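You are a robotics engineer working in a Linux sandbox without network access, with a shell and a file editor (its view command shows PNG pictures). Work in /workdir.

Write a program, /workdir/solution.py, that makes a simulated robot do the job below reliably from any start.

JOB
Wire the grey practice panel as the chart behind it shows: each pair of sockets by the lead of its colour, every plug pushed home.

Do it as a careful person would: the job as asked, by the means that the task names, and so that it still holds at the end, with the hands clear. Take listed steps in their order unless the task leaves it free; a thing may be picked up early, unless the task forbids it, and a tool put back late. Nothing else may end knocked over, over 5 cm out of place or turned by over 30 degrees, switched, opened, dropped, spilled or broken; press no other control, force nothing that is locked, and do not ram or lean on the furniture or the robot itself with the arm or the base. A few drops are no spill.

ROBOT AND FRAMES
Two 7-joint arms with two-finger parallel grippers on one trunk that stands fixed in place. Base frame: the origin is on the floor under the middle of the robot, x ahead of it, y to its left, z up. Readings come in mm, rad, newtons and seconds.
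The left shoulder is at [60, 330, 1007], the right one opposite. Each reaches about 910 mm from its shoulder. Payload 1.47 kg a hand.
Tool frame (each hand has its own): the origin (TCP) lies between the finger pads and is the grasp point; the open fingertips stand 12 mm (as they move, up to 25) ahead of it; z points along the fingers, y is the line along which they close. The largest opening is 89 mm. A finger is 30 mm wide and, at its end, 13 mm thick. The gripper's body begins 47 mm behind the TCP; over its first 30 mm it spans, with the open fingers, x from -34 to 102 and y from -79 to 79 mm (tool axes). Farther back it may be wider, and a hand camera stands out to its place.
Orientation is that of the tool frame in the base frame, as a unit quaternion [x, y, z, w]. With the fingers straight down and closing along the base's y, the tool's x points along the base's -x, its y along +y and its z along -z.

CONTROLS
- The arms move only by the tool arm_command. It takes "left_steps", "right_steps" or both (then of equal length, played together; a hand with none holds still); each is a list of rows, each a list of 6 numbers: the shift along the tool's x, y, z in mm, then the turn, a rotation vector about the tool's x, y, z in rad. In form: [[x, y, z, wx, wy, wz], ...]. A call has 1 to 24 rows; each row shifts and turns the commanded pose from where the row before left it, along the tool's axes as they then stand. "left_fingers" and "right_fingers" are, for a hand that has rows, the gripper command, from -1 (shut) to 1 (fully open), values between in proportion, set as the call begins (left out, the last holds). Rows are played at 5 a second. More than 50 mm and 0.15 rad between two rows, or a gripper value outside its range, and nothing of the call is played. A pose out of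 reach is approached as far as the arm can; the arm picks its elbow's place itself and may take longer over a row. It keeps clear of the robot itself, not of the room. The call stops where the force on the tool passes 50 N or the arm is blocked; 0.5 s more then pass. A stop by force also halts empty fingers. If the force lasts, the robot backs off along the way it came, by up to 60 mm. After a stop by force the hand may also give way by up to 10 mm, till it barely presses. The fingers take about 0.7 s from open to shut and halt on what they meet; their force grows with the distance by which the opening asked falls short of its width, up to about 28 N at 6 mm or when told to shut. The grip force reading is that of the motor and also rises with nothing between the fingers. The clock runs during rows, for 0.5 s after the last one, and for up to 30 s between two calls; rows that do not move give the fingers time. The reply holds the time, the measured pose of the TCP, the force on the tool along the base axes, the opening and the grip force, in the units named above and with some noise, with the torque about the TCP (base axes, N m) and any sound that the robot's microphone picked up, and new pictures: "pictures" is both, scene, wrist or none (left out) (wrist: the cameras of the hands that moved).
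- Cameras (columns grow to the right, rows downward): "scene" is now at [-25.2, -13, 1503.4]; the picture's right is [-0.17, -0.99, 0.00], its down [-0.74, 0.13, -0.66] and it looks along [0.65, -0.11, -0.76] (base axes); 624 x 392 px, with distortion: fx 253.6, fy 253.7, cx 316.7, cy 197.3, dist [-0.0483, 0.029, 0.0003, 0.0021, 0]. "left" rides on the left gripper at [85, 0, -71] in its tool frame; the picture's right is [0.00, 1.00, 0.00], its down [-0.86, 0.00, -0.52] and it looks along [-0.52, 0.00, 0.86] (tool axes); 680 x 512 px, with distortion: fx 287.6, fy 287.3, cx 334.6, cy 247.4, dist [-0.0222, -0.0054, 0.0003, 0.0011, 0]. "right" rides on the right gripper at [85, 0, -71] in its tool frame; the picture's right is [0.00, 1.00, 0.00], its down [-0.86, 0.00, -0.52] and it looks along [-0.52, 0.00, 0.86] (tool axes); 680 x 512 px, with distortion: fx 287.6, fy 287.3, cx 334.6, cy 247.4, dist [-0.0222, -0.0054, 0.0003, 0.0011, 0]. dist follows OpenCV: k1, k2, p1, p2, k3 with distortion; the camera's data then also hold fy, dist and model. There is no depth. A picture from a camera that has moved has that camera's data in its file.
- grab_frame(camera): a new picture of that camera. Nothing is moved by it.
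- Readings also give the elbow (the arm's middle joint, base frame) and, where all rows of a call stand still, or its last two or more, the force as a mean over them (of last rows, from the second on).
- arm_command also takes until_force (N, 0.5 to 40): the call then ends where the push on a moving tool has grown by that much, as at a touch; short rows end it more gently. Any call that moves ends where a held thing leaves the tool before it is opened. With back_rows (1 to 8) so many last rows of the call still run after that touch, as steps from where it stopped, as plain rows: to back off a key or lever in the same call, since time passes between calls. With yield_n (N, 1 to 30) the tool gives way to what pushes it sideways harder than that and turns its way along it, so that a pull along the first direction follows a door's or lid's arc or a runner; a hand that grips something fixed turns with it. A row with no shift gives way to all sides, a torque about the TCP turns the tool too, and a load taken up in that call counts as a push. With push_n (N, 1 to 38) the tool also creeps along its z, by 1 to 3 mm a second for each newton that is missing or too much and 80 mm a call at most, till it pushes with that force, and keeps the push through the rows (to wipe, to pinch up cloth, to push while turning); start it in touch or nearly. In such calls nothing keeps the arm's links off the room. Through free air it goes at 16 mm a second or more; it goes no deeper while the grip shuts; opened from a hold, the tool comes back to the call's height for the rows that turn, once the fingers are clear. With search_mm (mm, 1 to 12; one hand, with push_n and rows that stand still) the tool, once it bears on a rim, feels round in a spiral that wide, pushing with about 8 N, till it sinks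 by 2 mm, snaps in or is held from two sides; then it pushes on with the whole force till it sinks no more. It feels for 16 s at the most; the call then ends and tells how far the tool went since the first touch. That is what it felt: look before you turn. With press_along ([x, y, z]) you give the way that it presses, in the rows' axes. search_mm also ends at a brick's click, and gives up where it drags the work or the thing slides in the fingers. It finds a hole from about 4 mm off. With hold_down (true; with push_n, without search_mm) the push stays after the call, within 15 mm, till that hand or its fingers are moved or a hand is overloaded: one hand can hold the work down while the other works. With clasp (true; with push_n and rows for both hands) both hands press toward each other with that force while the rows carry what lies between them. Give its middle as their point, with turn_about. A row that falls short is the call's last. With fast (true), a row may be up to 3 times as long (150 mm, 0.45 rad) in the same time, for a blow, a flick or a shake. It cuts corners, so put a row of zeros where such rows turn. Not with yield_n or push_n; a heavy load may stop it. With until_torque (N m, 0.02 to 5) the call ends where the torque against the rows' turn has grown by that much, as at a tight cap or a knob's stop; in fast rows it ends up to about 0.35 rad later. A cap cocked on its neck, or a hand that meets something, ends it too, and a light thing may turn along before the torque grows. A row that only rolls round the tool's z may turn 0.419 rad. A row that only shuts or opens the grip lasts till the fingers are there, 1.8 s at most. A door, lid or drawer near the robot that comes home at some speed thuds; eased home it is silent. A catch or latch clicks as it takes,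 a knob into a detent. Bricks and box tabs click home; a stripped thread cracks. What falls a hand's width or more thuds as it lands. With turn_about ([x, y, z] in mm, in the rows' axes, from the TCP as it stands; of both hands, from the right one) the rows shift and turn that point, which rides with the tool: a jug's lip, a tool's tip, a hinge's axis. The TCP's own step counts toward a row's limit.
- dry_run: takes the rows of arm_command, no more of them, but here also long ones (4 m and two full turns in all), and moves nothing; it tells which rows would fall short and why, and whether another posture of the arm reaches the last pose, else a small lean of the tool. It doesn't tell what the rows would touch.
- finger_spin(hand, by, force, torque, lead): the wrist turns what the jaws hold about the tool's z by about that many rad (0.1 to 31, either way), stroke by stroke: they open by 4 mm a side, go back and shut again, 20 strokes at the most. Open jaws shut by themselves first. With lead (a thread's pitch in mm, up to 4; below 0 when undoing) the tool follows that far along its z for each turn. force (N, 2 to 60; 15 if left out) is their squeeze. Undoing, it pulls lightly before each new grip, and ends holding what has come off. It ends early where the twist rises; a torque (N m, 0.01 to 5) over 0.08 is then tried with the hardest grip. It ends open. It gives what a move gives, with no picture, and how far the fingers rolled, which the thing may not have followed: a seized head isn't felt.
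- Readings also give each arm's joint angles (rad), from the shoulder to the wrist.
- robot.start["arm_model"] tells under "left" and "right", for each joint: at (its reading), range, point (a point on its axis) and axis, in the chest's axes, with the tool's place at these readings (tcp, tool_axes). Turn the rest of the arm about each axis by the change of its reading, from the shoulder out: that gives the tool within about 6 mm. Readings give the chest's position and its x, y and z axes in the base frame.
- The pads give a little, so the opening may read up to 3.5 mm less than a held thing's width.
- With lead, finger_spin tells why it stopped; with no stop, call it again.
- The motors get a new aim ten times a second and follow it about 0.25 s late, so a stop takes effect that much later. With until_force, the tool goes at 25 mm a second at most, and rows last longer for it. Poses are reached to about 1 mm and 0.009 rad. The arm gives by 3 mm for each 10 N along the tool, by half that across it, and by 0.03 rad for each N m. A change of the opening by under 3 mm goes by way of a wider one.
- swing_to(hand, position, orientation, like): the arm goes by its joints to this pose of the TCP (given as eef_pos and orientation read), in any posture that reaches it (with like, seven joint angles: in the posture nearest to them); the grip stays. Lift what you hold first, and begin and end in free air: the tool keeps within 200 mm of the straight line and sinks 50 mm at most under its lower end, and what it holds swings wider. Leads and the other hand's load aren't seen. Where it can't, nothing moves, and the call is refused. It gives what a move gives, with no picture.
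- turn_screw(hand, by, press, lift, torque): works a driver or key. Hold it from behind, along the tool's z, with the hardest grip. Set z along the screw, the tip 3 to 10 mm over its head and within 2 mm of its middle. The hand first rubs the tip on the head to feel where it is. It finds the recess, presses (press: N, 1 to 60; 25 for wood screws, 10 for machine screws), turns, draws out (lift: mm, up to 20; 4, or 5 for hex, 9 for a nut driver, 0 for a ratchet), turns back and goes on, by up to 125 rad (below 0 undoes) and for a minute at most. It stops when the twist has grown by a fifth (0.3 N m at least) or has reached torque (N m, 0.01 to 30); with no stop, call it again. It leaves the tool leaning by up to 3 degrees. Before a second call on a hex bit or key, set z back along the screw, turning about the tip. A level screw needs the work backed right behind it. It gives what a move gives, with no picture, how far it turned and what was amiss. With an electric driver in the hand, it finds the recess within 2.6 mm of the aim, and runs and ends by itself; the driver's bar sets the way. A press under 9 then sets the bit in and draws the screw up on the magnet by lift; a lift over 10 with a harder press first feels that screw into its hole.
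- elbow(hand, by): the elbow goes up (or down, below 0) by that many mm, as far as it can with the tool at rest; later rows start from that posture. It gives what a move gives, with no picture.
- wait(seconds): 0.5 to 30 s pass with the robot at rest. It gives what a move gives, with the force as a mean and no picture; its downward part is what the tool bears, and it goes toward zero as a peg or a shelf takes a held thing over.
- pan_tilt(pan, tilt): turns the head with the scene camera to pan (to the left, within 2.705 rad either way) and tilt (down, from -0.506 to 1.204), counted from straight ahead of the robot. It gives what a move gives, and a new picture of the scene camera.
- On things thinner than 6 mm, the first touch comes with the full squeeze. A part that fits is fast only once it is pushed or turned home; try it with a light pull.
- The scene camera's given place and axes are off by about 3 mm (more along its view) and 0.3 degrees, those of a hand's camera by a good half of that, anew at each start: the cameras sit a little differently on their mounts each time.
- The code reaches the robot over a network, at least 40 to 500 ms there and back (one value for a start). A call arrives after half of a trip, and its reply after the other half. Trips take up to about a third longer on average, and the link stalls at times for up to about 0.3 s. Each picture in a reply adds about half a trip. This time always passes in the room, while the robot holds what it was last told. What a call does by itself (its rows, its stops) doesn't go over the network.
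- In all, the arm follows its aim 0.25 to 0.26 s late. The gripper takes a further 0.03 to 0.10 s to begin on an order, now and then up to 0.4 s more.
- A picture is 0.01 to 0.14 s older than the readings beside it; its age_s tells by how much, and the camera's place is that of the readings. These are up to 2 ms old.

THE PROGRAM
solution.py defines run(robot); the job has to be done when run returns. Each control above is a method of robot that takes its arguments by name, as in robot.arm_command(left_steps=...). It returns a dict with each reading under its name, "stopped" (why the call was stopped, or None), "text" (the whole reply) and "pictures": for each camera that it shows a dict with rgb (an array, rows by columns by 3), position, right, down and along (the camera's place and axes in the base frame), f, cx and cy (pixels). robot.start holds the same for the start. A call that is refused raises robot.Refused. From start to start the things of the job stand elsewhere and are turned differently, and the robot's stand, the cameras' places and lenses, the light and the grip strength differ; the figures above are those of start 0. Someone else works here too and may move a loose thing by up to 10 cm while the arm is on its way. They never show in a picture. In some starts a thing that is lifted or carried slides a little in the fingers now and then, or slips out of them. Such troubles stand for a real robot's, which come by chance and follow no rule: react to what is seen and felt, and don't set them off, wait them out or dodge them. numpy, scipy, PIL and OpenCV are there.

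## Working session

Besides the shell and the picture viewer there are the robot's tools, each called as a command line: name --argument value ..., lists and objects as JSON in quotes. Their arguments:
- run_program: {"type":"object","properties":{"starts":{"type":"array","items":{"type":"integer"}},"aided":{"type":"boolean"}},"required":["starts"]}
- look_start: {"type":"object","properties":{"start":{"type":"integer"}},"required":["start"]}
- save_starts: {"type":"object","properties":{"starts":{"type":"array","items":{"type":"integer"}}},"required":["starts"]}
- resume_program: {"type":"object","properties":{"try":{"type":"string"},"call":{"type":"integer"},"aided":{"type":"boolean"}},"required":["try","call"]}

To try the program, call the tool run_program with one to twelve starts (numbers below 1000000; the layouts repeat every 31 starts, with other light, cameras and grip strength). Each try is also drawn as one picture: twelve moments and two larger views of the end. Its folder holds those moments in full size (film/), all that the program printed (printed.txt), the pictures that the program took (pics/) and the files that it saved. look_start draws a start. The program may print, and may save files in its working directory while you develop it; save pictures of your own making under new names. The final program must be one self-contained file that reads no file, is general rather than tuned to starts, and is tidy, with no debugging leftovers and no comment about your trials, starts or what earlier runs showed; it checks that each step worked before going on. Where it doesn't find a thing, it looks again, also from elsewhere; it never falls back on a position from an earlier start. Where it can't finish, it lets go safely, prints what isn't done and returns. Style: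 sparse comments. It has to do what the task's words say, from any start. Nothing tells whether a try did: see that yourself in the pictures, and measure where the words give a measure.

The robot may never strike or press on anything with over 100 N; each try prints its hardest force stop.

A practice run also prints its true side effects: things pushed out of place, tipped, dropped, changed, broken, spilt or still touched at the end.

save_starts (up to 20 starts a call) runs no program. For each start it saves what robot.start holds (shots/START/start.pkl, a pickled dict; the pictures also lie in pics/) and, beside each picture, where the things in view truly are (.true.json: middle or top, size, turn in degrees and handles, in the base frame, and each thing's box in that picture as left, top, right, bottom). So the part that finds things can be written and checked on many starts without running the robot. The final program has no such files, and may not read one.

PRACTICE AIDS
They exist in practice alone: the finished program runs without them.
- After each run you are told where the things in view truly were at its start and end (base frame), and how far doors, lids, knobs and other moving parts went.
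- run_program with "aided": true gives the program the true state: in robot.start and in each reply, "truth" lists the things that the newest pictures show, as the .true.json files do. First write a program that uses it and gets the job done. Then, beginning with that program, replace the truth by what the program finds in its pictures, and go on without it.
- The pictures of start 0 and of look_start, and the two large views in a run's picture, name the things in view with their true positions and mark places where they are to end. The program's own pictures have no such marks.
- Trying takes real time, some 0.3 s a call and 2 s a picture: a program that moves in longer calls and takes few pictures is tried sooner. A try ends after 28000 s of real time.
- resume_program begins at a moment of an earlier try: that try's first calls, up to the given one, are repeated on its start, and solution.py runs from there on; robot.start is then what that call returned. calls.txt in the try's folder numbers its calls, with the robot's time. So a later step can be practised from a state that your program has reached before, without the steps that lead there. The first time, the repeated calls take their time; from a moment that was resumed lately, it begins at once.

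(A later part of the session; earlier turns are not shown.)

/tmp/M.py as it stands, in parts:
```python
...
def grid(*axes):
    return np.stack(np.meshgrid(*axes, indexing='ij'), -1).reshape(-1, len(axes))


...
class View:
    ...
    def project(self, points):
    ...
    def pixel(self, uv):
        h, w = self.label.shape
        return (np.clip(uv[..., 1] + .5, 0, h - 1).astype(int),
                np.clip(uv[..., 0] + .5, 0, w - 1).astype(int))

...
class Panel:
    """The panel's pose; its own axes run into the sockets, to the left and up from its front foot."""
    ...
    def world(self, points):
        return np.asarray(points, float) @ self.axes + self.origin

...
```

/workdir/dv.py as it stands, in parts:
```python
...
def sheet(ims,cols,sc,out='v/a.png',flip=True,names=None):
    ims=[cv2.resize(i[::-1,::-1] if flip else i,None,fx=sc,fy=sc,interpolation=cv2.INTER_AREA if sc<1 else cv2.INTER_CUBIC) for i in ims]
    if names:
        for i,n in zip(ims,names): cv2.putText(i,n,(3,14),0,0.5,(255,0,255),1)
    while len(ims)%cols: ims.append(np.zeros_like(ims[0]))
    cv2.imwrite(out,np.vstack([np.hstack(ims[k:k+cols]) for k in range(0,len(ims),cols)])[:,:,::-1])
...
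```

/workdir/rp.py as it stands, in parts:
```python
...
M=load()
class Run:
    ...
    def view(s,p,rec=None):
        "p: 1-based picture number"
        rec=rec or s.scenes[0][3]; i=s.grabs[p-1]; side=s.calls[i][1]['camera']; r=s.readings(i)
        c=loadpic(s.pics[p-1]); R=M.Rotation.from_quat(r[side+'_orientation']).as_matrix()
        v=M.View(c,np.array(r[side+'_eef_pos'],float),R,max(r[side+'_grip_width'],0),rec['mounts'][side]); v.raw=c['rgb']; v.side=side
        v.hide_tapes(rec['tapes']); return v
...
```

View /workdir/v/b.png

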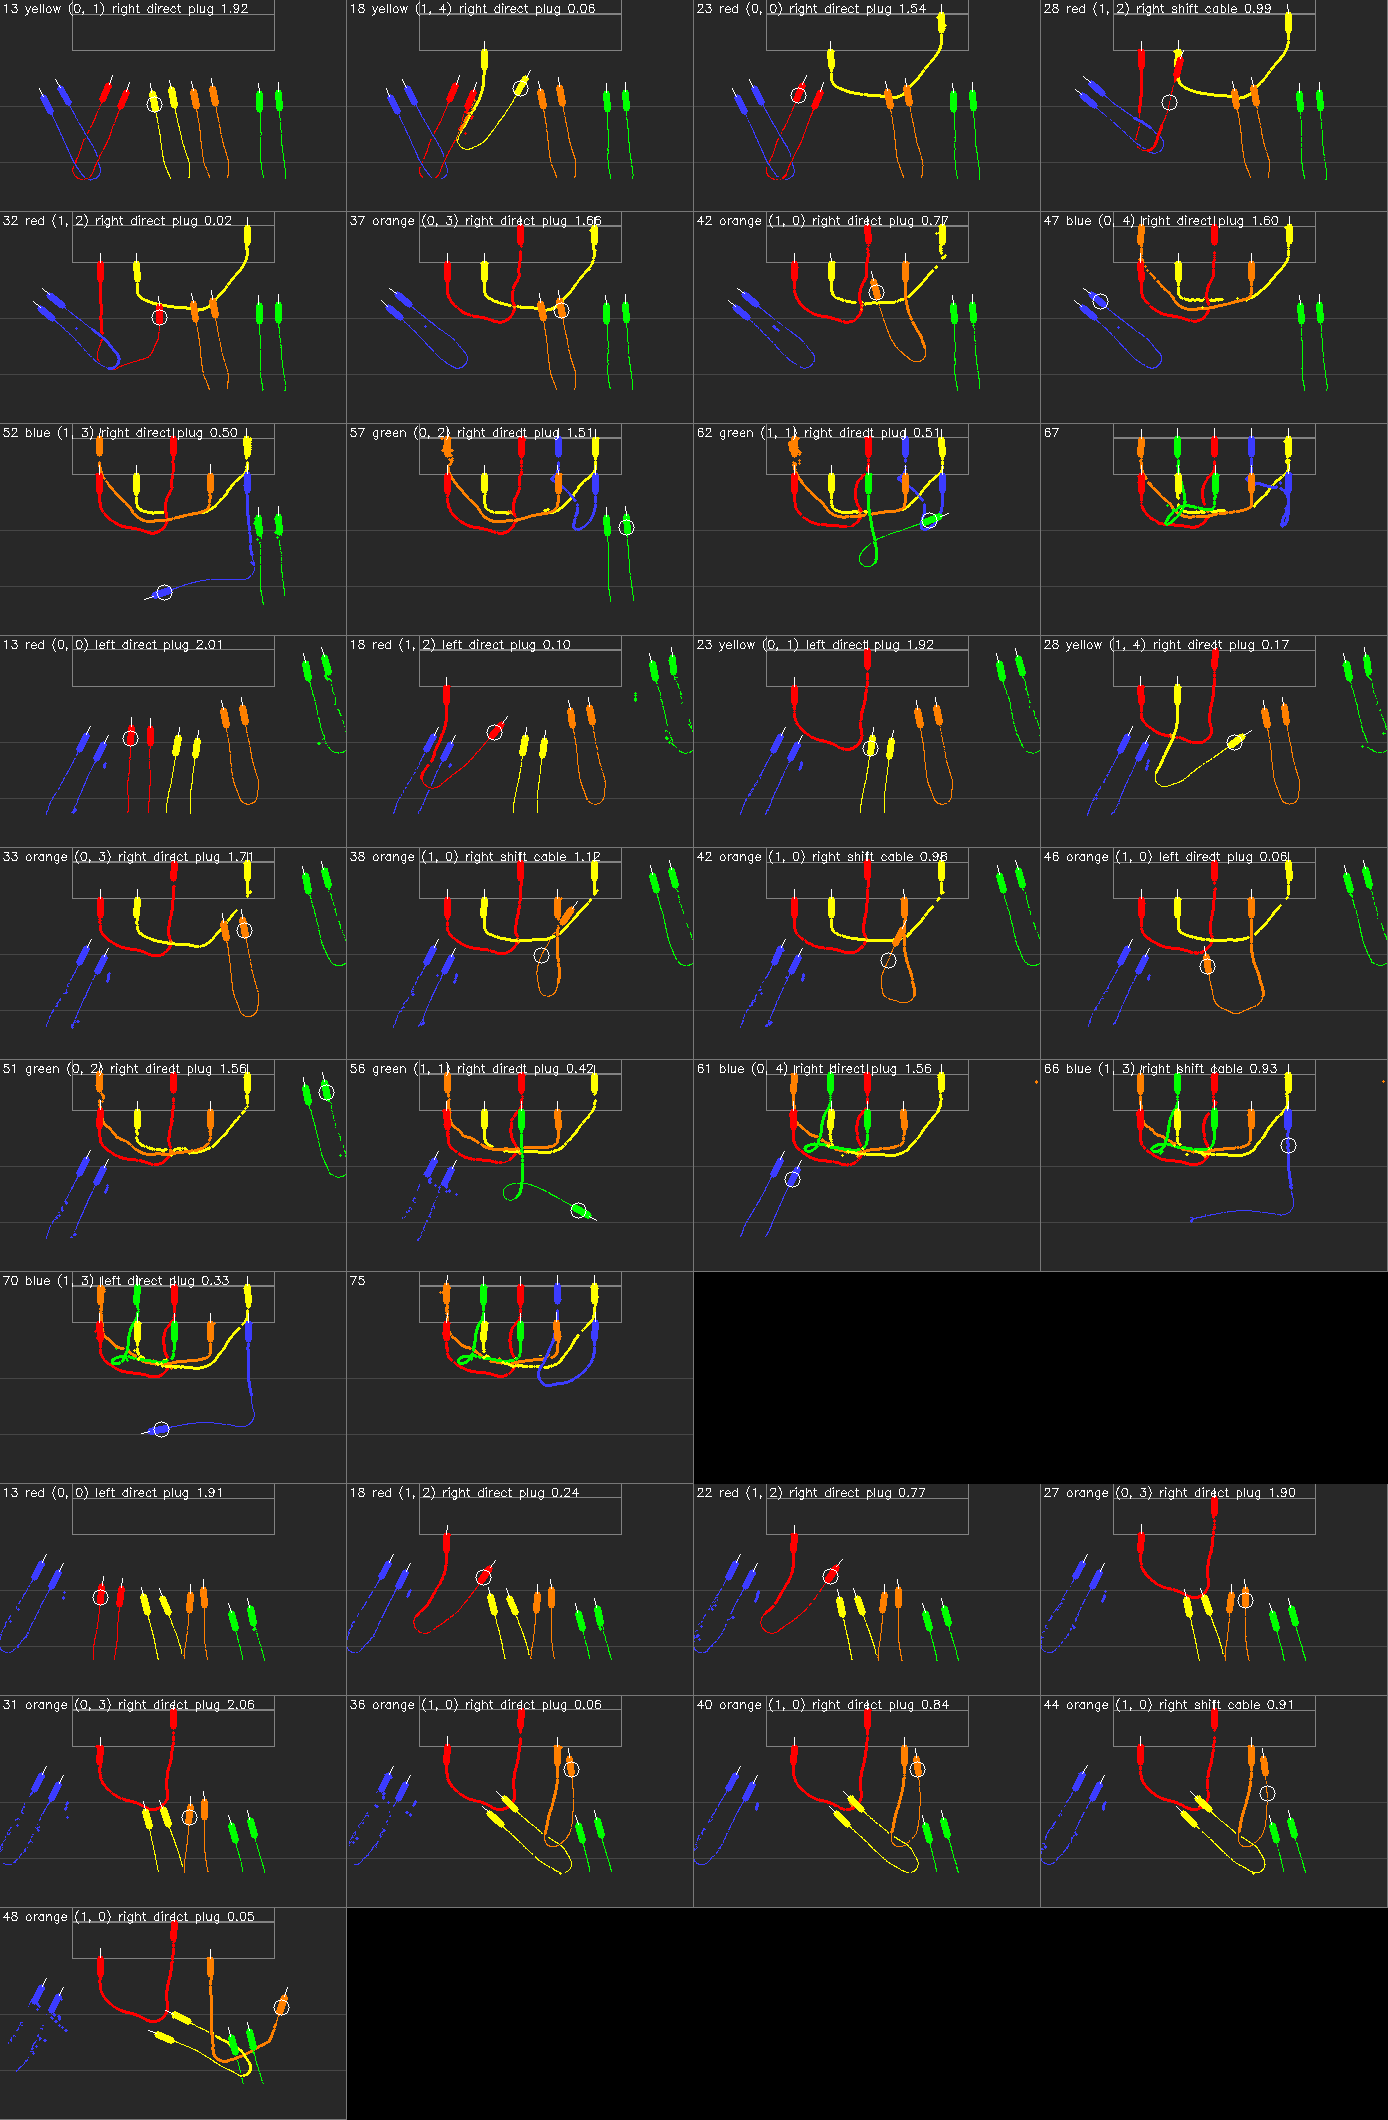

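View /workdir/v/a.png

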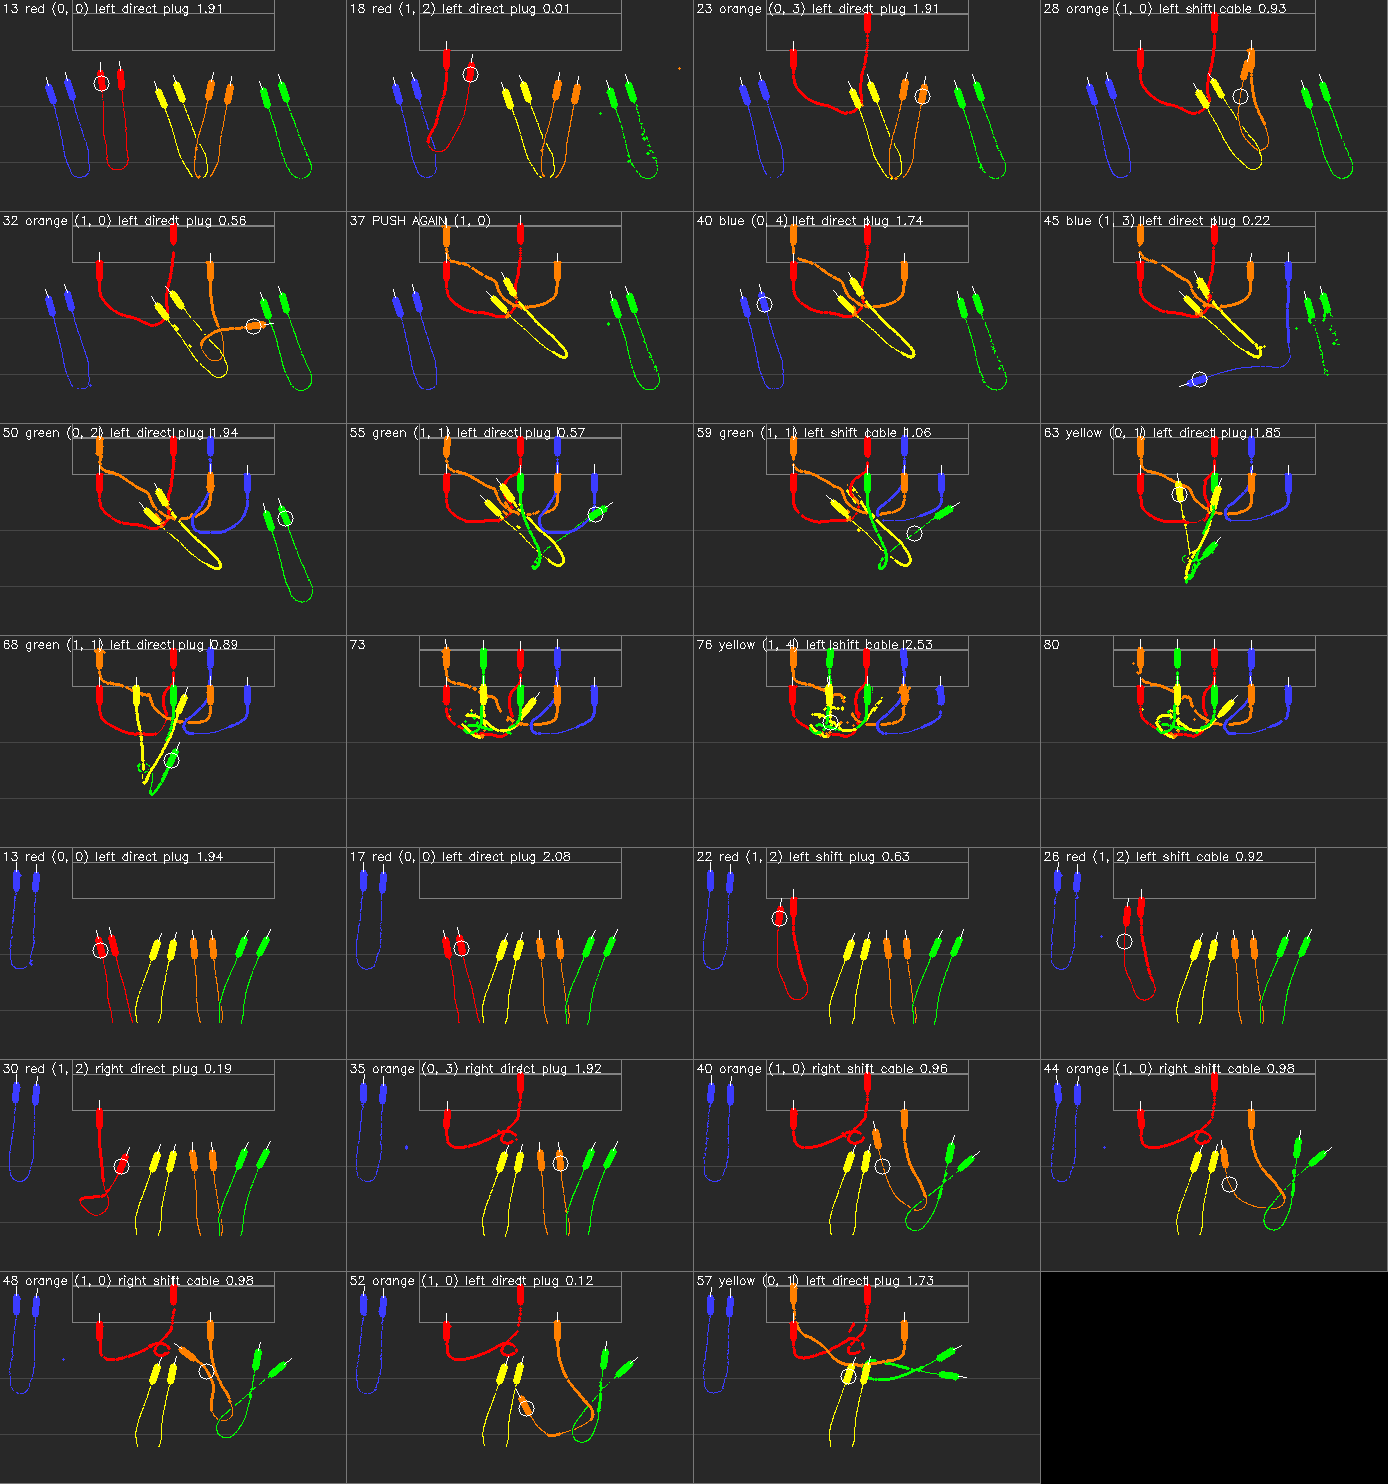

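```bash
cd /workdir && cat > t15.py <<'EOF'
from rp import *
ims=[];names=[]
for s,c in ((0,(-205,160)),(3,(-225,-30)),(4,(-215,-105)),(6,(-200,-60)),(2,(-150,215)),(8,(-200,60)),(9,(-200,-130)),(10,(-190,-40)),(12,(-150,-230))):
    r=Run(f'012_start{s}'); P=M.Panel(*r.scenes[0][3]['panel']); best=None
    for p in range(1,14):
        v=r.view(p)
        if p==10: continue
        g=M.grid(c[0]+np.arange(75,-75,-.35),c[1]+np.arange(75,-75,-.35),[3]); n=int(len(g)**.5)
        uv,d=v.project(P.world(g)); ok=(~v.hidden[v.pixel(uv)]).mean()-d.mean()/2000
        if best is None or ok>best[0]: best=(ok,cv2.remap(v.raw,uv[:,0].reshape(n,n).astype('f'),uv[:,1].reshape(n,n).astype('f'),cv2.INTER_CUBIC))
    ims.append(best[1]); names.append(str(s))
sheet(ims,3,1,flip=False,names=names)
EOF
python3 t15.py
```

```text
(no output)
```

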